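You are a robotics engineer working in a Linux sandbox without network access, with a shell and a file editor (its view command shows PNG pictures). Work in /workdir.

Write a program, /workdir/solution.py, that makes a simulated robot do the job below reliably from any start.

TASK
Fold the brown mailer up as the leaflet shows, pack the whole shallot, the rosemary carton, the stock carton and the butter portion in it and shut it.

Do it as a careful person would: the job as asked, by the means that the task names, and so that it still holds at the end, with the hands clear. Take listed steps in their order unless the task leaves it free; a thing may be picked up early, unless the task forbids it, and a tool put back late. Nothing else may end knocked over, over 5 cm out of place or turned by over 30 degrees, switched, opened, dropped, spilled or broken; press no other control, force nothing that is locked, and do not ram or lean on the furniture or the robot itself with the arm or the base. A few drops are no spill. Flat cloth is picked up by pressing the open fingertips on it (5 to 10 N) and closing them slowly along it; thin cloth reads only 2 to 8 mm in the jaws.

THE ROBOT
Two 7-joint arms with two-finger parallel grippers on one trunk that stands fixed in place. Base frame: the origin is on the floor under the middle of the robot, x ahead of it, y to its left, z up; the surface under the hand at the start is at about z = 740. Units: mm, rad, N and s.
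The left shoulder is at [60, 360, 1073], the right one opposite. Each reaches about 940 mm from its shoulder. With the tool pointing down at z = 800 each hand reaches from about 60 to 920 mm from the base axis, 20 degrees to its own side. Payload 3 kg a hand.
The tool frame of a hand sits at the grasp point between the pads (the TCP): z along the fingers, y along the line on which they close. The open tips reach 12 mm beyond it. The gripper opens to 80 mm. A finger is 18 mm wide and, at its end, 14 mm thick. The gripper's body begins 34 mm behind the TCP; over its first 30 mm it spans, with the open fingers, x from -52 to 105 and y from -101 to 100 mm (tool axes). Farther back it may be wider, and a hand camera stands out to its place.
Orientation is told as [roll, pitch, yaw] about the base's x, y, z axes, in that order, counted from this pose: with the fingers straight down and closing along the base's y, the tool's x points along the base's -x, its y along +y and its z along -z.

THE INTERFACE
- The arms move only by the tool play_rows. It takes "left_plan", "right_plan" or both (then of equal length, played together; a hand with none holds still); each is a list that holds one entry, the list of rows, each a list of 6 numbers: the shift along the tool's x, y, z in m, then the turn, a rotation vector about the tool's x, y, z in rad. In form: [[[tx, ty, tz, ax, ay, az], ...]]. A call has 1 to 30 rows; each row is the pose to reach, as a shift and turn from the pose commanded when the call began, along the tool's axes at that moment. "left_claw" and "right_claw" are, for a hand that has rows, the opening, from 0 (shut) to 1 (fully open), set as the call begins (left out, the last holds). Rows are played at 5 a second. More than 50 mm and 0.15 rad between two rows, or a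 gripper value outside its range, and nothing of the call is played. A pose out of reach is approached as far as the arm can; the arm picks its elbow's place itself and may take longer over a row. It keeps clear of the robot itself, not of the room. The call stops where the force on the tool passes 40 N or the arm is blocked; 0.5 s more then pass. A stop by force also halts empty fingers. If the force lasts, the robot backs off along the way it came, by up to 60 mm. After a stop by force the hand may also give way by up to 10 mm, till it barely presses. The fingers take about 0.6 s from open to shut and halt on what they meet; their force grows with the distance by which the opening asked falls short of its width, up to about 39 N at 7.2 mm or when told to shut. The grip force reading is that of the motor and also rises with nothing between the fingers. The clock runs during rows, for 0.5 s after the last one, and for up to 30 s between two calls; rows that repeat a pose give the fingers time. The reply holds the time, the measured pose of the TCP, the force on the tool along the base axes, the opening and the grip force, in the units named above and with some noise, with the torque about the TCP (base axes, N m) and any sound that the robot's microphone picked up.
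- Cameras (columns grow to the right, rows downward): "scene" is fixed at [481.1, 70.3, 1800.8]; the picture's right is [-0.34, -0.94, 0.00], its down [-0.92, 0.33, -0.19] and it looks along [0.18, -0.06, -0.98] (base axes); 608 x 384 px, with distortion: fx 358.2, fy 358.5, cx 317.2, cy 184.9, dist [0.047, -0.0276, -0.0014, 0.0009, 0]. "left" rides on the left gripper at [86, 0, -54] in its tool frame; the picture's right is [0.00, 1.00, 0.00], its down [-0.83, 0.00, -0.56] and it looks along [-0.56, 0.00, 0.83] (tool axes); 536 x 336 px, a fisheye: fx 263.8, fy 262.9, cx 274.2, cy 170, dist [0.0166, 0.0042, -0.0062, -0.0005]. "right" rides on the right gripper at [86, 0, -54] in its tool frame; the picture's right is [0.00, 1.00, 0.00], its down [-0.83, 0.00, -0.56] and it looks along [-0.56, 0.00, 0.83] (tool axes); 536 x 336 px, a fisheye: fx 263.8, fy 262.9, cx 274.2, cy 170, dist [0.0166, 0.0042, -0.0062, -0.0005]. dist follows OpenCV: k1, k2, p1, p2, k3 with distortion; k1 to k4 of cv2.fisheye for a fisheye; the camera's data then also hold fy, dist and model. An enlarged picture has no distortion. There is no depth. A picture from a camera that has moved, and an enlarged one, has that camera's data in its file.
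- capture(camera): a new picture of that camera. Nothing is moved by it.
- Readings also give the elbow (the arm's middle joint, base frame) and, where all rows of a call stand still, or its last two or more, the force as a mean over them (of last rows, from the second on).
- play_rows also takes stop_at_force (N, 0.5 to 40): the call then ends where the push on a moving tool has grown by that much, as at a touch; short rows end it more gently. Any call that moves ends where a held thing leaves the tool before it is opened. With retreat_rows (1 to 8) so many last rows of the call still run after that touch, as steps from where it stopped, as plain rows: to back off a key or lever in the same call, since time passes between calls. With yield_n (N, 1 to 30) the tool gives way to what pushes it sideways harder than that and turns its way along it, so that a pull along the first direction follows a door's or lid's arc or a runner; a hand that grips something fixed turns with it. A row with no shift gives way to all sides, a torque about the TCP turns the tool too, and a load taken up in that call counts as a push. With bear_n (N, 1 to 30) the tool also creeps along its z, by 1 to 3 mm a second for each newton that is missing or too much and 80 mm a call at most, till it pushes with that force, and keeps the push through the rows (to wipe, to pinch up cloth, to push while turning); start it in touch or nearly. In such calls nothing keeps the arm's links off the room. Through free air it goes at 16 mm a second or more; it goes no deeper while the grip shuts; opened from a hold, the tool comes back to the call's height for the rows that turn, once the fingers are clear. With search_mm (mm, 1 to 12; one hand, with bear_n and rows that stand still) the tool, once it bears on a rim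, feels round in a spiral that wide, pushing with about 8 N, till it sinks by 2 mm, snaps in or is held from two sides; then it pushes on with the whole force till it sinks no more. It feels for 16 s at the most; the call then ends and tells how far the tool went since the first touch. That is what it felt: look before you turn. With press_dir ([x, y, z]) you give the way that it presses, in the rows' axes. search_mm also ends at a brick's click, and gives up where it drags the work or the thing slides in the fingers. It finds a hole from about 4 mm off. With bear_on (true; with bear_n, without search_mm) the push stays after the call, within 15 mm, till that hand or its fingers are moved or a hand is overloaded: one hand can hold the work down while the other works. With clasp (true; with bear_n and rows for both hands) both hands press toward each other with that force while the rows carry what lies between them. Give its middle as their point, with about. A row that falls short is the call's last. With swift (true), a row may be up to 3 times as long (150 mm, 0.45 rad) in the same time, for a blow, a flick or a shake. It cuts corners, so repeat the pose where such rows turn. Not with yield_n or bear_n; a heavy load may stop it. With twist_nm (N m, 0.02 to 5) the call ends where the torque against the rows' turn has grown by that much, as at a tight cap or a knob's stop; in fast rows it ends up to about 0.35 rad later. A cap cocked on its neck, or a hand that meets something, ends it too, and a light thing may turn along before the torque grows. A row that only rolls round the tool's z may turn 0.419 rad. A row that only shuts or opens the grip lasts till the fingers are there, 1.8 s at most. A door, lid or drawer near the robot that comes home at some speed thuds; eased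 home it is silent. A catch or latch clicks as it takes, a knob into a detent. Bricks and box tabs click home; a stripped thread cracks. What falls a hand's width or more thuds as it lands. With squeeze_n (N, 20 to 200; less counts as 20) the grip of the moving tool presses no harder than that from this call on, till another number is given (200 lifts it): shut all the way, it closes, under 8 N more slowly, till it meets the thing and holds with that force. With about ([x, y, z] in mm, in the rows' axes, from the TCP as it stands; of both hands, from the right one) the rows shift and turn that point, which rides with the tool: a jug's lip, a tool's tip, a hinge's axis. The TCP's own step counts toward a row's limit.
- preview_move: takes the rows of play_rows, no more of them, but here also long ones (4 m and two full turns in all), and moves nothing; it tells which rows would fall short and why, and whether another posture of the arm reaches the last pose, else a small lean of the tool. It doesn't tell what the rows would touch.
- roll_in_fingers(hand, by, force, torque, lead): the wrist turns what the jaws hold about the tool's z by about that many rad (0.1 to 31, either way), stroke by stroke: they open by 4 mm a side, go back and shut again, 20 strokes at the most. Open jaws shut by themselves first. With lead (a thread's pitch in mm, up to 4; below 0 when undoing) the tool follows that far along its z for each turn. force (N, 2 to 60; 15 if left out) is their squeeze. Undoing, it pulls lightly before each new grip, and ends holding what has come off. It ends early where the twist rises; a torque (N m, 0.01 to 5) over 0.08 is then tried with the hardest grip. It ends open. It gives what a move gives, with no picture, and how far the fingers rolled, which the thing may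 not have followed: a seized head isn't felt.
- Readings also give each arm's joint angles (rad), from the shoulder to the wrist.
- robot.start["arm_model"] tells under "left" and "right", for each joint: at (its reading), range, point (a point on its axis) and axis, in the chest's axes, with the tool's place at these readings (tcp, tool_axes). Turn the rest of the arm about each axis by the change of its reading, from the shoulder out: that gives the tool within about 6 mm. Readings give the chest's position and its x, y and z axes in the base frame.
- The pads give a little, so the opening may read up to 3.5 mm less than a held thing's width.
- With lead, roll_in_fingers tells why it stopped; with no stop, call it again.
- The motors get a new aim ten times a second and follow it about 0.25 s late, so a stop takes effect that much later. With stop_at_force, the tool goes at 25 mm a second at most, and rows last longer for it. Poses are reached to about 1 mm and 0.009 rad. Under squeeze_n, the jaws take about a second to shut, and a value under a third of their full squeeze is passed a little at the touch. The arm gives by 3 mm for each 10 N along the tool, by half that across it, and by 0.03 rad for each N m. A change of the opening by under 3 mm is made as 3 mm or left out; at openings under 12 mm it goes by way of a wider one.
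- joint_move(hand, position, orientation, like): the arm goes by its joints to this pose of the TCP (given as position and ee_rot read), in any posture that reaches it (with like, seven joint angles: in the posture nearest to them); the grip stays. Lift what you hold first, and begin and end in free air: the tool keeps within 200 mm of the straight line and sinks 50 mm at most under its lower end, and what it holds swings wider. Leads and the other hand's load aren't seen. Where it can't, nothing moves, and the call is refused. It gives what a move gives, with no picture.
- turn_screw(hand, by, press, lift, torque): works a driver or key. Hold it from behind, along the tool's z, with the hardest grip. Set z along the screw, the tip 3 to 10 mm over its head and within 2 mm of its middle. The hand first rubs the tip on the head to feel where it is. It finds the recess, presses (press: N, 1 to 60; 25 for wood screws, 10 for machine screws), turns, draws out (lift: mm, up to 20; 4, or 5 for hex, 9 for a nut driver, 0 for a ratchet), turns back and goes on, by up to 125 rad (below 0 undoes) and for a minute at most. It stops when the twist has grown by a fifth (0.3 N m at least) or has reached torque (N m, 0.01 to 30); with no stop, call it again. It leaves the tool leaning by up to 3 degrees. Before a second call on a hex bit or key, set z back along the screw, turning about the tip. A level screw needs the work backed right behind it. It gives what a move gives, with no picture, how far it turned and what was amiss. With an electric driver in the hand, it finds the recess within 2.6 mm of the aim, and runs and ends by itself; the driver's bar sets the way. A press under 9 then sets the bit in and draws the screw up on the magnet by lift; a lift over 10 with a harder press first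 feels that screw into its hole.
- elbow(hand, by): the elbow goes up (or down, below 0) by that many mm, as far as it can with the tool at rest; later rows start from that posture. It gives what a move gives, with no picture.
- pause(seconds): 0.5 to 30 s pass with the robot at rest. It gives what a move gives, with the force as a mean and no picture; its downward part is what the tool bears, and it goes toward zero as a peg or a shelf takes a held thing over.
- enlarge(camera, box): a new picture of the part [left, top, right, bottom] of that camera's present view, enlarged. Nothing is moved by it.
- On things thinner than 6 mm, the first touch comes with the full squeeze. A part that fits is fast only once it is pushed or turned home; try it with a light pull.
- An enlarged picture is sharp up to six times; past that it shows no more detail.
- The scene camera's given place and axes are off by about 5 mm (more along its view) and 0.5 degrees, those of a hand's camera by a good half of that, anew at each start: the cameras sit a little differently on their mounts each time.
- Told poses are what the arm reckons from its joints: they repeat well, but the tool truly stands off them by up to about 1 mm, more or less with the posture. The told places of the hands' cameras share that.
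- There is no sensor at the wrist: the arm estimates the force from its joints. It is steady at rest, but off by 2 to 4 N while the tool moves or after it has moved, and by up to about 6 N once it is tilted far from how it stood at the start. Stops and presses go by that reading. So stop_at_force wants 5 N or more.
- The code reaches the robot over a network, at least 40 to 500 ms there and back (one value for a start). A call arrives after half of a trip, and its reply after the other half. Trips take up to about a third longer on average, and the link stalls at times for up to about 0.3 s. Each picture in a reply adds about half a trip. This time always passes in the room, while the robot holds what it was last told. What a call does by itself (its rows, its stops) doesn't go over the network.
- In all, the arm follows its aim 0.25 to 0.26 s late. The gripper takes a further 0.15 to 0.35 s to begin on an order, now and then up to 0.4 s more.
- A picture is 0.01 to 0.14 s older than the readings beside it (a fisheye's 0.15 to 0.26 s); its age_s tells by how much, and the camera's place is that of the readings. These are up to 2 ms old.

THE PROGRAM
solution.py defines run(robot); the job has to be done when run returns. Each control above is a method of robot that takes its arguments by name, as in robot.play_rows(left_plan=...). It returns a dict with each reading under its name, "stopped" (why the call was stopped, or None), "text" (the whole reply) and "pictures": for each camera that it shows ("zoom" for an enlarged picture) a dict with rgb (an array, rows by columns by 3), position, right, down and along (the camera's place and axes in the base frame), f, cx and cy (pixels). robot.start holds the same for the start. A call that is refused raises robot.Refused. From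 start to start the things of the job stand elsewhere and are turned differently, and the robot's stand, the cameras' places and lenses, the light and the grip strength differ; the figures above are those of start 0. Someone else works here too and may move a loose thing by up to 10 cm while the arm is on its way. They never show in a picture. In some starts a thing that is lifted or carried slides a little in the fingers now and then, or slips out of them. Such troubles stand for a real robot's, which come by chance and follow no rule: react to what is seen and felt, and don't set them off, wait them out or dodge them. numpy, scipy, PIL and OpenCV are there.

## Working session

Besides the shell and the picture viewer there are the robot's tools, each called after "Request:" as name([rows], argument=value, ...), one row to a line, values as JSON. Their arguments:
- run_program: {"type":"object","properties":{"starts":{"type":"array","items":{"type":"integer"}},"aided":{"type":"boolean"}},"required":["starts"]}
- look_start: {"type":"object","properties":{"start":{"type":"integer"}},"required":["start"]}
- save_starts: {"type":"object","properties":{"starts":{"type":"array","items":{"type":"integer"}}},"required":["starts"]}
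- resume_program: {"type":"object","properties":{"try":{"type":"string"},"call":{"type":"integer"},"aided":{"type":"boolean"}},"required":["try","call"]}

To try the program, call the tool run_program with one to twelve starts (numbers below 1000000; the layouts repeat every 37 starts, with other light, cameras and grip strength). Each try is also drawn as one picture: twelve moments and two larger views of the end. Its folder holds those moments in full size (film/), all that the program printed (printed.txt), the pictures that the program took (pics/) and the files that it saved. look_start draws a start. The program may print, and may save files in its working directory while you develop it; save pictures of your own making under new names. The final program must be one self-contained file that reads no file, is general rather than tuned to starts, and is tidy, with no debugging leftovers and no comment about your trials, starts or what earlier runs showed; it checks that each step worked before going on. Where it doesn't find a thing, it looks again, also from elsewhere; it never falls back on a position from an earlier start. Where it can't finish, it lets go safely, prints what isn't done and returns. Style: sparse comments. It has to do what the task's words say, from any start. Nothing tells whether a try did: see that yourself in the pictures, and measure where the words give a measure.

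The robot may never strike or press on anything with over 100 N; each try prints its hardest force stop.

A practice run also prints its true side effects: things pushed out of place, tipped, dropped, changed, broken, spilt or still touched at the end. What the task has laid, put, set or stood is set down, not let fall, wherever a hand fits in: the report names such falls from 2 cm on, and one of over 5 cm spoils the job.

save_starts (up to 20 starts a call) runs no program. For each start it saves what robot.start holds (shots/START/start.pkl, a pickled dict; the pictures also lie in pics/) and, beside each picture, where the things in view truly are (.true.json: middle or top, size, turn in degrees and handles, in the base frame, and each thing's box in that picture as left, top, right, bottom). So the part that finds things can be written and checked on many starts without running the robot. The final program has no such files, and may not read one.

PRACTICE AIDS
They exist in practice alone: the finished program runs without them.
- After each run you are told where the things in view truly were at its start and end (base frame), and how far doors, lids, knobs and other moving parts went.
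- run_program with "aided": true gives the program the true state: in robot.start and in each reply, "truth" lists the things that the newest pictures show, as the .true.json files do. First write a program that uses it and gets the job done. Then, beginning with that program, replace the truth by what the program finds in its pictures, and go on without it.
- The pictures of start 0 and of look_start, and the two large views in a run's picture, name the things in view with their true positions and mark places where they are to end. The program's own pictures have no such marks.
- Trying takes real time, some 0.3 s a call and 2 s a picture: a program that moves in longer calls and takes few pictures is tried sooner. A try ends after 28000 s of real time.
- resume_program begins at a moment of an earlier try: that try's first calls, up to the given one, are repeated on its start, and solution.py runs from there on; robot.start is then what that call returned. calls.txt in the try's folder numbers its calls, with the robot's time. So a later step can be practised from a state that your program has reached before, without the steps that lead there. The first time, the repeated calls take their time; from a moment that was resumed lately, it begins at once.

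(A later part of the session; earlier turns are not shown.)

```bash
cd /workdir; sed -n 325,490p src/f_job.py
```

```text
        """Slides a grocery away from where the tuck flap and the wings go in, if it lies there."""
        low, high = np.percentile(covered, (1, 99), 0)
        shift = np.maximum((-83, -54) - low, 0) + np.minimum((83, 99) - high, 0)
        if np.abs(shift).max() < 6.5:
            return False
        u, v = np.clip(covered.mean(0), (-75, -50), (75, 12 - shift[1]))
        self.work({hand: [tip(u, -40, 290, 270), tip(u, v, 110, 270), tip(u, v, 66, 270)]}, opening=0)
        if self.work({hand: tip(u, v, 20, 270)}, speed=3, stop_at_force=5):
            hand.move(pose(self.M[:3, :2] @ shift) @ hand.aim, speed=2, bear_n=4)
            hand.aim = hand.at()
        hand.move(up(hand.aim, 90))
        self.work({hand: tip(u, -40, 290, 270)})
        return True

    def in_hand(self, hand):
        """How far off its middle the grocery is held, by where its near end is seen."""
        name = hand.holds
        lines = grid(range(-10, 85), (-4, 0, 4), [11 if name == 'shallot' else 24]).reshape(-1, 3, 3)
        view, points = self.view(hand.name), moved(hand.at(), lines)
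        table = np.convolve(view.shows(points, 'table').all(1), np.ones(8))[:len(lines)]
        shown = view.shows(points, name) & (np.maximum.accumulate(table) < 8)[:, None]
        if shown.sum() < 9:
            raise Failed(f'the {name} is not seen in the hand')
        return GOODS[name][0] / 2 - np.percentile(lines[shown, 0], 99)

    # The front and back walls

    def raise_front(self):
        self.bending = ['front']
        if self.angle('front') > 40:
            return
        for distance in range(0, 240, 40):
            M = self.M @ pose([0, distance, 0])
            plan = self.planner.front(M)
            drag = plan and self.planner.drag(M, 55)
            shove = drag and distance and self.planner.shove(self.M, distance)
            if drag and (shove or not distance):
                break
        else:
            raise Failed('the front wall is out of reach')
        self.clear_way([self.M] + drag[2][:25])
        if shove:
            self.shove(shove, distance)
            plan = self.planner.front(self.M) or plan
        hand, u, facing, swivel = plan
        self.stand_aside(hand)
        hand.other.travel(self.M @ [presser(u, 15, 110), presser(u, 15, 0)], 80, [swivel])
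        self.work({hand.other: presser(u, 15, 14)}, hold=2)
        hand.other.press(self.M @ presser(u, 15, -3.5), self.M[:3, :3] @ [0, 3, 17])
        hand.travel(self.M @ ploughing(u, facing), 0)
        self.confirm()
        if self.angle('front') < 12:
            self.lift_edge(hand, u, facing)
        self.work({hand: [pusher(u, facing, -142, 20), pusher(u, facing, -140, 4)]}, speed=10, hold=1)
        self.work({hand: [plough(u, facing, angle) for angle in range(15, 96, 4)]})
        self.rig.pause(10)
        self.work({hand: [plough(u, facing, angle) for angle in (85, 75, 65)]
                   + [pusher(u, facing, -124, 45, 12), pusher(u, facing, -130, 110)]}, speed=15)
        self.work({hand.other: [presser(u, 15, 20), presser(u, 60, 130)]}, hold=1)
        self.check('front', 55, 40)
        self.withdraw()

    def lift_edge(self, hand, u, facing):
        """Lifts the flat front wall by the friction of a fingertip on its edge, so that it stays a little open."""
        self.work({hand: [pusher(u, facing, -145, 25), pusher(u, facing, -139, 8)]}, speed=15)
        self.work({hand: pusher(u, facing, -139, 2.5)}, speed=2, hold=2)
        floor = 0.7 + hand.aim[2, 3] - hand.at()[2, 3]
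        self.work({hand: [pusher(u, facing, -139, floor), pusher(u, facing, -137, floor)]}, speed=2, hold=1)
        width = 63 - hand.feel(self.M @ pusher(u, facing, -132, floor), self.M[:3, 1], 3)
        arc = [(-69 - (width - 3 - 0.3 * min(angle, 6)) * cos(angle), floor + width * sin(angle))
               for angle in range(2, 41, 2)]
        self.work({hand: [pusher(u, facing, v, z) for v, z in arc]}, hold=1)
        self.work({hand: pusher(u, facing, -150, 45)}, speed=10)

    def shove(self, plan, distance):
        def move(*points, **options):
            self.work({hand: [pusher(u, facing, v, z) for v, z in points]
                       for hand, (u, facing, _) in plan.items()}, **options)
        for hand, (u, facing, swivel) in plan.items():
            hand.travel(self.M @ [pusher(u, facing, -80, 90), pusher(u, facing, distance - 65, 0)], 0, [swivel])
        self.confirm()
        move((-75, 20), (-75, 0.8), speed=10, hold=1)
        move((distance - 65, 0.8), speed=8)
        move((distance - 80, 10), (distance - 80, 130), hold=1)
        self.box = placed_at(self.box, self.M @ pose([0, distance, 0]))
        self.confirm()
        self.withdraw()

    def slope(self):
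        """The angle at which the front wall is gripped: any lower, the hand would meet the table."""
        return max(self.angle('front'), 53)

    def pinch(self, hand, grip_at, onward, height=170, swivels=SWIVELS):
        """Takes the front wall between the fingers."""
        start = grip_at(self.slope())
        hand.travel([self.M @ hover(start, height), self.M @ start, *onward], 32, swivels)
        self.work({hand: hover(start, 140)}, hold=1)
        self.confirm()
        grip = grip_at(self.slope())
        self.work({hand: back(grip, 40)}, opening=32 + 2.2 * (self.slope() - self.angle('front')))
        self.work({hand: grip}, speed=12, hold=1)
        hand.grip(0, 5, squeeze_n=200)
        if not 1.5 < hand.width() < 6:
            raise Failed('missed the front wall')
        hand.holds, self.box['front'] = 'mailer', self.slope()

    def unpinch(self, hand, grip_at, angle):
        self.work({hand: grip_at(angle)}, speed=5, spin=4)
        self.box['front'], hand.holds = angle, None
        hand.grip(26, 3)
        self.work({hand: hover(grip_at(angle), 140)}, hold=1)

    def drag(self, hand, s, places):
        """Slides the pinched mailer through the places, with its front wall upright."""
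        grip = front_grip(s, 88)
        self.work({hand: [front_grip(s, angle) for angle in np.linspace(self.angle('front'), 88, 4)]}, spin=5)
        shift = inv(places[0]) @ self.M
        path = [up(M @ blend(shift, np.eye(4), t) @ grip, 3) for M, t in zip(places, np.linspace(0, 1, len(places)))]
        try:
            hand.move(path + [places[-1] @ grip], speed=18, spin=4.5, hold=1)
        finally:
            self.box = placed_at(self.box, hand.aim @ inv(grip))

    def near(self, goal, distance, angle):
        return np.less(apart(self.M, goal), (distance, angle)).all()

    def raise_back(self):
        self.bending = ['front', 'back']
        hand = self.lead.other
        if not self.near(self.planner.bench(hand), 20, 7):
            plan = self.planner.drag(self.M, self.slope())
            if not plan:
                raise Failed('the mailer cannot be brought within reach')
            dragger, s, places, hand = plan
            self.lead = hand.other
            self.clear_way(places[:25])
            self.stand_aside(dragger.other)
            self.pinch(dragger, lambda angle: front_grip(s, angle), dragging(s, places, 60),
                       320 if self.angle('back') else 170)
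            self.drag(dragger, s, places)
            self.unpinch(dragger, lambda angle: front_grip(s, angle), 60)
            self.observe('front')
            self.withdraw()
            if not self.near(self.planner.bench(hand), 20, 7):
                raise Failed('the mailer has not followed the hand')
        s, helper = hand.side, hand.other

        def swing(*keys):
            self.work({hand: [hinged(s, *key) for key in steps(keys, 5)]}, speed=12, spin=4.6)
        self.pinch(hand, lambda angle: front_grip(s, angle),
                   self.M @ [hinged(s, 45, 55, 4), hinged(s, 138, 15, 7), hinged(s, 0, 70, 0), hinged(s, 0, 127, 0)])
        if self.angle('back') < 50:
            self.work({hand: front_grip(s, 55)}, speed=5, spin=4)
            if self.angle('back') < 20:
                helper.travel(self.M @ [presser(0, 308, 120), presser(0, 308, 0)], 80, (0, 20))
                self.box['front'] = 55
                self.confirm()
                self.work({helper: presser(0, 308, 12)})
                self.work({helper: presser(0, 308, -4)}, speed=2, hold=1)
            swing((0, 55, 0), (10, 60, 2), (20, 65, 4), (45, 55, 4), (70, 28, 4), (87, 12, 7))
            if self.angle('back') < 20:
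                self.work({helper: [presser(0, 310, 20), presser(0, 370, 140)]})
            self.stand_aside(helper)
            self.box['back'] = 30
            swing((87, 12, 7), (110, 15, 7), (125, 15, 7), (138, 15, 7))
            self.rig.pause(12)
```

```bash
cd /workdir; cat src/d_poses.py src/e_plan.py
```

```text
# Hand poses in the mailer's frame.

def tip(u, v, z, facing, lean_u=0, lean_v=0, at=(0, 0, 12)):
    """A hand from above with its point `at` on (u, v, z), its camera toward `facing`, leaning toward u and v."""
    R = turn(-lean_v, lean_u) @ turn(z=180 + facing) @ DOWN
    return pose([u, v, z] - R @ at, R)


def grips(item, offset):
    """The two ways round to take a grocery from above, in the base frame."""
    height = 22.5 if item['name'] == 'shallot' else 24
    return [above(item['x'], item['y'], height, item['yaw'] + half) @ pose([offset, 0, 0]) for half in (0, 180)]


def beside_box(side):
    return tip(-260 * side, -65, 105, 270)


def over_place(name, z, offset, slid=False):
    """The hand that holds a grocery over its place in the box."""
    u, v, twist, _, slide = PACKING[name]
    return tip(u, v if slid else v - slide, z, 270 + twist) @ pose([offset, 0, 0])


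def presser(u, v, z):
    return tip(u, v, z, 90, 0, 26, (9, 0, 12))


def pusher(u, facing, v, z, lean=0):
    """Shut fingers that push toward the lid."""
    return tip(u, v, z, facing, 0, -lean, (9 * sin(facing), -13.5 * cos(facing), 12))


def plough(u, facing, angle):
    """The pusher behind the front wall when that stands at the angle."""
    lean = np.clip((angle - 15) * 0.75, 0, 30)
    along = np.array([-cos(angle), sin(angle)])
    corner = moved(fold('front', angle), [0, -132, 0])[1:]
    v, z = corner - 12 * (np.array([-sin(lean), cos(lean)]) if angle + lean < 90 else along)
    return pusher(u, facing, v + 2, z, lean)


def ploughing(u, facing):
    return [pusher(u, facing, -145, 110), pusher(u, facing, -139, 0), plough(u, facing, 55), plough(u, facing, 95)]


def hover(T, height):
    T = back(T, 80)
    return up(T, height - T[2, 3])


def front_grip(s, angle):
    return fold('front', angle) @ pose([s * 26, -122, CARD / 2], axes([s, 0, 0], [0, 1, 0]))


def dragging(s, places, angle):
    """The hand's poses while it slides the mailer through the places and lets the front wall go at the angle."""
    last = front_grip(s, angle)
    return [M @ front_grip(s, 88) for M in places[::3]] + [places[-1] @ last, places[-1] @ hover(last, 140)]


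def front_hold(s, angle):
    """A grip on the front wall that leans out of the other hand's way."""
    return fold('front', angle) @ pose([s * 45, -123, CARD / 2], axes([s, 0, 0], [-s * sin(25), cos(25), 0]))


def hinged(s, back_angle, front_angle, slack):
    """The grip on the front wall while the floor swings up about the back crease."""
    return crease(0, 69, 0, -1, back_angle) @ pose([0, slack, 0]) @ front_grip(s, front_angle)


def behind_ear(ear, wall_angle, angle, gap=0):
    """Shut fingers that just touch the outside of an ear."""
    wall, _, outline = PANELS[ear]
    s = ear[1]
    if wall == 'front':
        R = tip(0, 0, 0, 90 - 90 * s, s * 25)[:3, :3]
        point = s * np.interp(angle, [0, 40], [155, 150]), -96, 0
    else:
        R = tip(0, 0, 0, 270 + s * np.interp(angle, [0, 50], [45, 28]), s * np.interp(angle, [30, 110], [40, 27]),
                np.interp(angle, [0, 50], [-10, -20]))[:3, :3]
        point = s * np.interp(angle, [0, 60], [162, 152]), np.interp(angle, [0, 60], [107, 103]), 0
    X = fold(wall, wall_angle) @ fold(ear, angle)
    T = pose(moved(X, point) - 12 * R[:, 2], R)
    inside = moved(inv(X) @ T, fingers(0))
    return pose(-X[:3, 2] * (inside[depth_in(outline, inside) > -0.6, 2].max(initial=0) + gap)) @ T


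def straddle(s, u, z, lean=0, reach=13.5):
    """Half-open fingers across a side wall; the inner one's tip is at (u, z), `reach` from its pad."""
    return tip(s * u, -5, z, 270, s * lean, at=(0, s * (STRADDLE / 2 + reach), 12))


def side_arc(s, *angles):
    """The straddling fingers behind the side, by their angle about its crease."""
    radii = np.interp(angles, (25, 35, 50, 90, 116), (111, 104, 104, 108, 105))
    leans = np.interp(angles, (35, 50, 90), (24, 18, 0))
    return [straddle(s, 108 + r * cos(a), r * sin(a), lean) for a, r, lean in zip(angles, radii, leans)]


def roll(s, angle):
    """The straddling fingers on the inner wall, which is turned in by the angle from the upright outer wall."""
    wall = fold(('outer', 1), 90) @ fold(('top', 1), 0.6 * angle) @ fold(('inner', 1), 0.4 * angle)
    u, _, z = moved(wall, [229 if angle <= 90 else 215.5, 0, 0])
    return straddle(s, u, z, reach=13.5 if angle <= 90 else 0)


def lid_frame(angle):
    return pose([0, 0.7, 0]) @ fold('back', 89.5) @ fold('lid', angle)


def from_side(s, u, v, z, slant=0):
    """A level hand beside the upright lid; it is given in the flat lid's place."""
    return pose([s * u, v, z], axes([0, cos(slant), sin(slant)], [-s, 0, 0]))


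def flap_grip(s, angle, press=0):
    R = axes([0, 1, 0], [-s * cos(12), -sin(12), 0])
    return pose([0, -press, 0]) @ fold('flap', angle) @ pose([s * 78, 298.6, CARD / 2] - 12 * R[:, 2], R)


def wing_grip(s, angle):
    return fold(('wing', s), angle) @ from_side(s, 143, 217, CARD / 2)


def wing_palm(s, angle, gap):
    """The open hand with its palm on the wing's edge."""
    return from_side(s, 63 + 53.3 * cos(angle) + 1.6 * sin(angle) + gap, 227, 53.3 * sin(angle) - 20.4, 3)


def wing_cage(s, u, opening, gap):
    """One finger behind the lid and the other, with its tip at u, against the wing."""
    return from_side(s, u + 12, 217, opening / 2 - gap)


def lid_cage(s, flap_angle, press=2):
    """One finger behind the lid and the other on the flap, in the flat lid's place."""
    R = axes([s, 0, 0], [0, -cos(40), sin(40)])
    point = moved(fold('flap', flap_angle), [0, 298.6 - press, 0])
    return pose(point - R @ [0, s * CAGE / 2, 12], R)


def on_lid(s, angle, lean):
    """The cage's rear finger on the lid."""
    R = axes([s, 0, 0], [0, sin(lean), -cos(lean)])
    return pose(moved(lid_frame(angle), [0, 229, 0]) - R @ [0, -s * CAGE / 2, 12], R)


def on_wall(s, u, z):
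    """Nearly level, open fingers over the top of a side wall."""
    R = axes([0, 0, 1], [-s * cos(8), 0, -sin(8)])
    return pose([s * u, 0, 66.3 + z] - R @ [-9, 0, 12], R)


STRADDLE, CAGE = 48, 43.5
# The blank's outline with a margin, and the room that a hand needs before its front wall.
EXTENT = [(s * u, v, 0) for s in (-1, 1)
          for u, v in ((254, 80), (254, -80), (165, 255), (100, 338), (184, -145), (70, -225))]
# Where each grocery goes: u, v, its turn, how far off its middle it is held, and how far it is slid to the back wall.
PACKING = {'butter': (12, 31, 0, 19, 8), 'rosemary': (-47, 9, 0, 0, 9),
           'stock': (54, -8, 0, 13, 0), 'shallot': (6, -31, 33, 0, 0)}


# Planning: which hand does what, in which posture.


class Planner:
    def __init__(self, hands, room):
        self.hands, self.room = hands, room
        self.relief = room.relief()
        self.foiled = []
        self.x = min(480.0, room.depth - 262)
        reach = block(self.x - 50, self.x + 60, -420, 420, TABLE + 30, TABLE + 30, 10)
        self.y = min((0, -12, 12, -24, 24), key=lambda y: room.clashes(self.relief, reach + [0, y, 0]))

    def bench(self, hand):
        """Where the mailer lies while this hand raises the back wall."""
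        return on_table(self.x, 120 * hand.side, 90 + 90 * hand.side)

    def centre(self):
        return on_table(self.x + 5, self.y, -90)

    def options(self, hand, poses, opening):
        """The swivels at which the hand can pass the poses, each with the joints' slack and route."""
        cloud = np.r_[BODY, fingers(opening)]
        if any(self.room.clashes(self.relief, moved(T, cloud)) for T in poses):
            return []
        return [(swivel, hand.arm.slack(route), route) for swivel, route in hand.arm.routes(poses, SWIVELS)]

    def front(self, M):
        """How to raise the front wall: the pushing hand, its u and facing, and the pressing arm's swivel."""
        plans = []
        for hand in self.hands:
            for u in (-38, 38):
                for presser_swivel, presser_slack, (_, pressing) in self.options(
                        hand.other, M @ [presser(u, 15, 110), presser(u, 15, 0)], 80):
                    bones = hand.other.arm.bones(pressing)
                    for facing in (0, 180):
                        for swivel, slack, route in self.options(hand, M @ ploughing(u, facing), 0):
                            gap = min(arm_gap(bones, hand.arm.bones(q)) for q in route)
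                            score = min(slack, presser_slack, gap / 3, 22) - (swivel + presser_swivel) / 100
                            wound = abs(route[0, 6] + 45) / 100
                            plans.append((score - wound, (hand, u, facing, presser_swivel)))
        score, plan = max(plans, key=lambda entry: entry[0], default=(0, None))
        return plan if score > 5 else None

    def shove(self, M, distance):
        """How both hands push the flat blank toward its lid: for each its u, facing and swivel."""
        plans = []
        stroke = (-80, 90), (-75, 0), (distance - 65, 0)
        for s in (-1, 1):
            plan, slacks, bones = {}, [], []
            for hand in self.hands:
                u = 210 * s * hand.side
                ways = [(*way, facing) for facing in (0, 90, 180, 270)
                        for way in self.options(hand, M @ [pusher(u, facing, v, z) for v, z in stroke], 0)]
                if ways:
                    swivel, slack, route, facing = max(ways, key=lambda way: min(way[1], 25) - way[0] / 100)
                    plan[hand] = u, facing, swivel
                    slacks.append(slack)
                    bones.append([hand.arm.bones(q) for q in route])
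            if len(plan) == 2:
                plans.append((min(*slacks, min(map(arm_gap, *bones)) / 3), plan))
        score, plan = max(plans, key=lambda entry: entry[0], default=(0, None))
        return plan if score > 4 else None

    def ways(self, M, goal):
        """Places for the blank from M to the goal: it is turned where there is room all round."""
        pivot = pose([0, 95, 0])
        start, end = (M @ pivot)[:2, 3], (goal @ pivot)[:2, 3]
        spot = min(self.room.depth - 312, 520), 0
        change = wrap(yaw_of(goal) - yaw_of(M))
        for corner in (start, (start[0], 0)):
            for yaw in yaw_of(M) + np.array([change, change - 360 * np.sign(change)]):
                if abs(yaw - yaw_of(M)) < 230:
                    keys = [(*point, yaw_of(M)) for point in (start, corner, spot)] + [(*spot, yaw), (*end, yaw)]
                    yield [M] + [on_table(*key) @ inv(pivot) for key in steps(keys, 12)]

    def drag(self, M, front_angle):
        """How to bring the blank to a bench: the dragging hand, its side, the places, the bench's hand."""
        plans = []
        rim = MAILER.rim({'x': 0, 'y': 0, 'yaw': 0, 'front': 88})[0] - [0, 0, TABLE]
        for folder in self.hands:
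            for places in self.ways(M, self.bench(folder)):
                brushes = sum(self.room.clashes(self.relief, moved(place, rim)) for place in places[2:])
                length = sum(apart(A, B)[1] for A, B in zip(places, places[1:]))
                for hand in self.hands:
                    for s in (-1, 1):
                        grip = front_grip(s, front_angle)
                        poses = [M @ hover(grip, 170), M @ grip, *dragging(s, places, 60)]
                        for _, slack, _ in self.options(hand, poses, 32):
                            score = min(slack, 20) - brushes / 5 - length / 60 + (hand is folder) / 2
                            plans.append((score, (hand, s, places, folder)))
        return max(plans, key=lambda entry: entry[0], default=(0, None))[1]

    def clashes(self, relief, T, opening):
        """How much of a hand at T is in the way of things; a pose that has been foiled before counts too."""
        foiled = any(max(apart(T, other)) < 12 for other in self.foiled)
        return self.room.clashes(relief, moved(T, np.r_[BODY, fingers(opening)])) + 3 * foiled

    def grasp(self, item, relief, offset=0, onward=None):
        """The best way to take an item and go on to the onward poses: its cost, the hand, the pose and the opening."""
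        plans = []
        for hand in [hand for hand in self.hands if hand.side * item['y'] > -120]:
            for T in grips(item, offset):
                poses = hand.arm.errand(T, onward(hand) if onward else [])
                slack = max([hand.arm.slack(route) for _, route in hand.arm.routes(poses, (0, 30))], default=0)
                cost = abs(wrap(yaw_of(T @ pose(0, DOWN)) + 20 * hand.side)) / 180 + 2 * (slack < 12)
                cost += max(0, -hand.side * item['y']) / 10
                for spare in (22, 12) * int(slack > 1):
                    opening = item['size'][1] + spare
                    plans.append((cost + self.clashes(relief, poses[2], opening) - spare / 50, hand, T, opening))
        return min(plans, key=lambda entry: entry[0], default=(np.inf, None, None, None))

    def placing(self, hand, spot, relief):
        """The easier way round for the hand to set what it holds on the spot: how easy it is, and the pose."""
        plans = []
        for half in (0, 180):
            T = frame_of({**spot, 'yaw': spot['yaw'] + half}) @ hand.grasp
            route = hand.arm.route(direct(hand.arm.aloft(hand.aim, 85), up(T, 60)) + [T], hand.joints())
            ease = min(hand.arm.slack(route), 5) - apart(T, hand.aim)[1] / 90
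            plans.append((ease - 5 * self.clashes(relief, T, spot['size'][1] + 14), T))
        return max(plans, key=lambda entry: entry[0])

    def free_spot(self, item, hand, relief, needed, offset, onward):
        """The nearest place on the hand's side where the item is out of the way and easy to take again."""
        spots = grid(range(380, 790, 12), np.arange(340, 620, 12) * hand.side, (0, 90))
        cost = norm(spots[:, :2] - [item['x'], item['y']], axis=1) + 0.6 * np.abs(spots[:, 0] - 500) + spots[:, 2]
        taken = needed | ~self.room.bare | (relief > 0)
        relief = cv2.dilate(relief, np.ones((5, 5)))
        for x, y, yaw in spots[np.argsort(cost)]:
            spot = {**item, 'x': x, 'y': y, 'yaw': -yaw * hand.side}
            if (not taken[self.room.draw([footprint(spot, 10)])].any()
                    and not self.clashes(relief, grips(spot, offset)[0], item['size'][1] + 12)
                    and self.placing(hand, spot, relief)[0] > 0 and self.grasp(spot, relief, offset, onward)[0] < 0.5):
                return spot
        raise Failed('there is no free spot on the table')
```

```bash
cd /workdir; cat src/c_arms.py
```

```text
# The arms. A hand's attitude is split into a lean and a yaw, so that wide turns avoid the wrist's stop.

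def split(T, side):
    Q = T[:3, :3] @ DOWN
    axis = np.array([-Q[1, 2], Q[0, 2], 0.0])
    lean = axis * np.degrees(np.arctan2(norm(axis), Q[2, 2])) / max(norm(axis), 1e-9)
    return np.r_[T[:3, 3], lean[:2], wrap(yaw_of(turn(*-lean) @ Q) + 90 * side) - 90 * side]


def join(x):
    return pose(x[:3], turn(x[3], x[4]) @ turn(z=x[5]) @ DOWN)


def wide_turn(A, B):
    return apart(A, B)[1] >= 45 and max(A[2, 2], B[2, 2]) < -0.5


def rows_needed(A, B, side, speed, spin):
    distance, angle = apart(A, B)
    if wide_turn(A, B):
        change = split(B, side) - split(A, side)
        angle = norm(change[3:5]) + abs(change[5])
    return max(1, int(np.ceil(max(distance / speed, angle / spin) - 1e-6)))


def between(A, B, side, n):
    if wide_turn(A, B):
        return [join(x) for x in steps([split(A, side), split(B, side)], n)]
    return direct(A, B, n)[1:]


def block(x0, x1, y0, y1, z0, z1, step):
    return grid(*[np.linspace(a, b, max(2, round((b - a) / step) + 1)) for a, b in ((x0, x1), (y0, y1), (z0, z1))])


def fingers(opening):
    x, share, z = grid(np.linspace(-9, 9, 5), (0, 0.5, 1), np.linspace(-25, 12, 10)).T
    y = opening / 2 + share * (13.5 + 0.66 * np.maximum(-6 - z, 0))
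    return np.r_[np.c_[x, y, z], np.c_[x, -y, z]]


BODY = np.r_[block(-24, 24, -103, 103, -112, -34, 16), block(-52, -28, -16, 16, -85, -44, 16),
             block(73, 115, -21, 21, -87, -45, 14), block(-45, 45, -45, 45, -260, -112, 30)]


SWIVELS = 0, 20, 40, 60


class Arm:
    """The kinematics of one arm. Its swivel is how far the elbow leans outward."""

    def __init__(self, start, name):
        model = start['arm_model'][name]
        self.side = SIDE[name]
        self.zero, self.range = np.degrees(model['at']), np.degrees(model['range'])
        self.range[3, 0] += 15
        self.points = np.array(model['point'], float)
        self.axes = model['axis'] / norm(model['axis'], axis=1, keepdims=True)
        self.chest = pose(start['chest position'], np.transpose(start['chest axes']))
        self.tool = pose(model['tcp'], axes(model['tool_axes'][0], model['tool_axes'][2]))

    def forward(self, q):
        """The tool's pose, and each joint's point and axis."""
        X, points, directions = self.chest, [], []
        for p, axis, angle in zip(self.points, self.axes, q - self.zero):
            points.append(moved(X, p))
            directions.append(X[:3, :3] @ axis)
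            R = turn(*axis * angle)
            X = X @ pose(p - R @ p, R)
        return X @ self.tool, np.array(points), np.array(directions)

    def solve(self, T, q, swivel=None):
        """The joint angles nearest to q that reach T, regardless of their limits; NaN if there are none."""
        for _ in range(25 if np.isfinite(q).all() else 0):
            X, points, directions = self.forward(q)
            miss = np.r_[(T[:3, 3] - X[:3, 3]) / 300, cv2.Rodrigues(T[:3, :3] @ X[:3, :3].T)[0][:, 0]]
            J = np.r_[np.cross(directions, X[:3, 3] - points).T / 300, directions.T]
            if swivel is not None:
                miss = np.r_[miss, -self.side * sin(swivel) - directions[3, 2]]
                J = np.r_[J, [np.r_[np.cross(directions[:3], directions[3])[:, 2], np.zeros(4)]]]
            if np.abs(miss).max() < 3e-3:
                return q
            change = np.degrees(J.T @ np.linalg.solve(J @ J.T + 1e-4 * np.eye(len(miss)), miss))
            q = q + change / max(1, np.abs(change).max() / 17)
        return np.full(7, np.nan)

    def postures(self, T, swivel):
        """The joint angles that reach T at that swivel, with the shoulder turned either way."""
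        q = np.array([0, 15, 0, 110, 0, 55, -45.0])
        home = self.forward(q)[0]
        for share in (0.3, 0.6, 1):
            q = self.solve(home, q, swivel * share)
        start, goal = split(home, self.side), split(T, self.side)
        for x in steps([start, np.r_[goal[:5], start[5]]], 5):
            q = self.solve(join(x), q, swivel)
        middle = self.range[6].mean()
        q[6] = middle + wrap(q[6] + (goal[5] - start[5]) * self.side - middle)
        q = self.solve(T, q, swivel)
        return [q for q in (q, np.r_[wrap(q[0] + 180), -q[1], wrap(q[2] + 180), q[3:]]) if self.slack(q) > 0]

    def routes(self, poses, swivels):
        """The ways to pass the poses within the joints' limits, each with the swivel that it begins at."""
        found = [(swivel, self.route(poses, q)) for swivel in swivels for q in self.postures(poses[0], swivel)]
        return [(swivel, route) for swivel, route in found if self.slack(route) > 0]

    def route(self, poses, q):
        """The joint angles at each of the poses, passing from one to the next in rows."""
        found, last = [], poses[0]
        for T in poses:
            for X in between(last, T, self.side, rows_needed(last, T, self.side, 90, 20)):
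                q = self.solve(X, q)
            found.append(q)
            last = T
        return np.array(found)

    def slack(self, route):
        """The least angle left to any joint's limit, to a locked wrist, or till the wrist meets the shoulder."""
        q = np.reshape(route, (-1, 7))
        wrist = np.hypot(q[:, 5], np.abs(q[:, 4]) - 90) - 10
        elbow = np.minimum(self.range[3, 1], 180 + 19 * sin(q[:, 2]) ** 2 * sin(q[:, 4])) - q[:, 3]
        others = np.delete(self.range[:, 1] - q, 3, 1)
        return np.nan_to_num(np.c_[q - self.range[:, 0], others, wrist, 2 * elbow].min(), nan=-99)

    def legs(self, a, b, splits=2):
        """Postures from a to b, between which the tool stays near the straight line."""
        line = (self.forward(a)[0] + self.forward(b)[0])[:3, 3] / 2
        middle = self.forward((a + b) / 2)[0]
        if not splits or norm(middle[:3, 3] - line) < 70 and middle[2, 3] > line[2] - 25:
            return [b]
        via = self.solve(pose(line + [0, 0, 15], middle[:3, :3]), (a + b) / 2)
        via = via if np.isfinite(via).all() else (a + b) / 2
        return self.legs(a, via, splits - 1) + self.legs(via, b, splits - 1)

    def aloft(self, T, height):
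        """T raised to that height at least. Near the shoulder it leans outward, which spares the elbow."""
        outward = (T[:3, 3] - moved(self.chest, self.points[1]))[:2]
        radius = norm(outward)
        lean = max(20 * ramp(radius, 370, 270) * ramp(height, 24, 100),
                   0.27 * (299 - radius) + 6 * ramp(height, 24, 60))
        x, y = lean * outward / radius
        return pose([*T[:2, 3], max(T[2, 3], TABLE + height)], turn(-y, x) @ T[:3, :3])

    def errand(self, T, onward):
        """The way down to a grasp, and from there through the onward poses."""
        poses = [self.aloft(T, height) for height in (135, 60, 0)]
        return poses + direct(self.aloft(T, 85), onward[0]) + list(onward[1:]) if len(onward) else poses

    def bones(self, q):
        """Points along the forearm, and along the hand's axis."""
        X, points, _ = self.forward(q)
        return np.r_[np.linspace(points[3], points[4], 10), moved(X, np.linspace([0, 0, -207], [0, 0, -70], 5))]


def arm_gap(first, second):
    """The room to spare between each forearm and the other arm."""
    distances = norm(first[:, None] - second, axis=2)
    return min(distances[:10].min(), distances[:, :10].min()) - 200


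class Rig:
    """The robot with its latest readings. Its patience is how many jolts it will ride out in slow moves."""

    def __init__(self, robot):
        self.robot = robot
        self.readings = dict(robot.start)
        self.clicks = 0
        self.patience = 0
        self.left, self.right = Hand(self, 'left'), Hand(self, 'right')
        self.left.other, self.right.other = self.right, self.left

    def call(self, control, **arguments):
        try:
            reply = getattr(self.robot, control)(**arguments)
        except self.robot.Refused as refusal:
            raise Failed(f'{control} was refused: {refusal}') from refusal
        self.readings.update(reply)
        self.clicks += ' '.join(re.findall('heard:.*', reply['text'])).count('click')
        return reply

    def pause(self, seconds):
        self.call('pause', seconds=seconds)

    def move(self, paths, speed=45, spin=8, opening=None, hold=0, **options):
        """Takes hands through their poses together, by speed (mm) and spin (degrees) a row. Tells of a touch."""
        paths = {hand: np.reshape(path, (-1, 4, 4)) for hand, path in paths.items()}
        rows = {hand: [hand.aim] for hand in paths}
        for k in range(max(map(len, paths.values()))):
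            goals = {hand: path[min(k, len(path) - 1)] for hand, path in paths.items()}
            n = max(rows_needed(rows[hand][-1], goal, hand.side, speed, spin) for hand, goal in goals.items())
            for hand, goal in goals.items():
                rows[hand] += between(rows[hand][-1], goal, hand.side, n)
        rows = {hand: poses[1:] + poses[-1:] * hold for hand, poses in rows.items()}
        claws = {} if opening is None else {f'{hand.name}_claw': min(opening / 80, 1.0) for hand in paths}
        while any(rows.values()):
            played = self.play({hand: poses[:30] for hand, poses in rows.items()}, {**options, **claws})
            if played is None:
                return True
            rows, claws = {hand: poses[played:] for hand, poses in rows.items()}, {}
        return False

    def play(self, plans, options):
        """Plays one call and tells how many rows are done; None after a touch that was asked for."""
        for hand, poses in plans.items():
            offsets = inv(hand.aim) @ np.array(poses)
            rows = np.c_[offsets[:, :3, 3] / 1000, np.radians(turn_of(offsets[:, :3, :3]))]
            options[f'{hand.name}_plan'] = [rows.tolist()]
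        reply = self.call('play_rows', **options)
        short = 'out of reach' in reply['text']
        if not reply['stopped'] and not short:
            for hand, poses in plans.items():
                hand.aim = poses[-1]
            return len(poses)
        overloaded = 'passed its limit' in reply['text']
        row = int((re.findall(r'stopped in row (\d+)', reply['text']) or [1])[0])
        aims = {hand: plans[hand][row - 1] if hand in plans else hand.aim for hand in (self.left, self.right)}
        for hand in aims if overloaded else plans:
            hand.aim, hand.adrift = hand.at(), True
        slow = all(apart(poses[row - 1], poses[max(row - 2, 0)])[0] < 19 for poses in plans.values())
        if overloaded and slow and self.patience and 'stop_at_force' not in options:
            self.patience -= 1
            self.move(aims, speed=2, spin=2, hold=1, **{key: options[key] for key in options if 'claw' in key})
            return row
        if 'held thing left' in reply['text']:
            if not any(hand.holds for hand in plans):
                return row
        elif not reply['stopped']:
            if all(apart(hand.aim, poses[-1])[0] < 8 for hand, poses in plans.items()):
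                return len(poses)
        elif 'stop_at_force' in options:
            return None
        raise Failed(reply['stopped'] or 'a pose is out of reach')


class Hand:
    def __init__(self, rig, name):
        self.rig, self.name, self.side = rig, name, SIDE[name]
        self.arm = Arm(rig.robot.start, name)
        self.aim, self.adrift = self.at(), False
        self.holds = self.grasp = None

    def read(self, what):
        return np.array(self.rig.readings[f'{self.name}_{what}'])

    def at(self):
        return pose(self.read('position'), Rotation.from_euler('xyz', self.read('ee_rot')).as_matrix() @ DOWN)

    def width(self):
        return float(self.read('grip_width'))

    def joints(self):
        return np.degrees(self.read('joint angles'))

    def move(self, path, **options):
        return self.rig.move({self: path}, **options)

    def grip(self, opening, rows=4, **options):
        self.move(self.aim, opening=opening, hold=rows - 1, **options)

    def travel(self, poses, opening=None, swivels=SWIVELS):
        """Goes through free air to the first of the poses, and arrives in a posture that suits them all."""
        poses = np.reshape(poses, (-1, 4, 4))
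        others = self.other.arm.bones(self.other.joints())
        way = self.arm.route([self.aim] + between(self.aim, poses[0], self.side, 4), self.joints())

        def merit(route):
            slack = self.arm.slack(route)
            return min(slack, 20, *[10 + arm_gap(others, self.arm.bones(q)) / 4 for q in route if slack > 0])

        def change(route):
            return np.nan_to_num(np.abs(route[0] - way[-1]).max())
        best = max([route for _, route in self.arm.routes(poses, swivels)], default=None,
                   key=lambda route: merit(route) - change(route) / 20)
        if best is None:
            raise Failed('a pose is out of reach')
        if (self.adrift or self.arm.slack(way) < 3 or change(best) > 20
                or merit(self.arm.route(poses, way[-1])) < min(merit(best) - 1, 10)):
            self.swing(best[0], others)
        self.move(poses[0], opening=opening, hold=1)

    def rise(self, height):
        if self.aim[2, 3] < TABLE + height:
            self.move(self.arm.aloft(self.aim, height))

    def swing(self, goal, others):
        """Moves by the joints. Close to the other arm, the last part of the way may have to come from outside."""
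        def clearance(way):
            return min(45, *[arm_gap(others, self.arm.bones(q)) for q in steps([self.joints(), *way], 4)])
        way = self.arm.legs(self.joints(), goal)
        outside = goal - 30 * np.eye(7)[0]
        outside = self.arm.solve(up(self.arm.forward(outside)[0], 50), outside)
        if self.arm.slack(outside) > 0:
            detour = self.arm.legs(self.joints(), outside) + self.arm.legs(outside, goal)
            way = detour if clearance(detour) > clearance(way) + 10 else way
        for q in way:
            T = self.arm.forward(q)[0]
            try:
                reply = self.rig.call(
                    'joint_move', hand=self.name, position=T[:3, 3].tolist(), like=np.radians(q).tolist(),
                    orientation=Rotation.from_matrix(T[:3, :3] @ DOWN).as_euler('xyz').tolist())
            except Failed as refusal:
                print(f'Trouble: {refusal}')
                continue
            self.aim, self.adrift = (self.at(), True) if reply['stopped'] else (T, False)
            if reply['stopped']:
                raise Failed(reply['stopped'])

    def press(self, T, force):
        """Goes on to T, and shifts from there until the tool bears that force."""
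        unloaded = self.read('wrist_force')
        self.move(T, speed=3, hold=2)
        for _ in range(2):
            excess = self.read('wrist_force') - unloaded - force
            self.move(pose(np.clip(excess / 5.5, -2, 2)) @ self.aim, hold=2)

    def feel(self, T, direction, depth):
        """Pushes on from T until something holds the tool back. Tells how far past T that is."""
        lag = (self.aim[:3, 3] - self.at()[:3, 3]) @ direction
        for reach in depth + np.arange(4) * 1.5:
            self.move(pose(reach * direction) @ T, speed=2, hold=2)
            gone = (self.at()[:3, 3] - T[:3, 3]) @ direction
            if reach - gone - lag > 0.9:
                return gone
        raise Failed('nothing was felt where it was seen')
```

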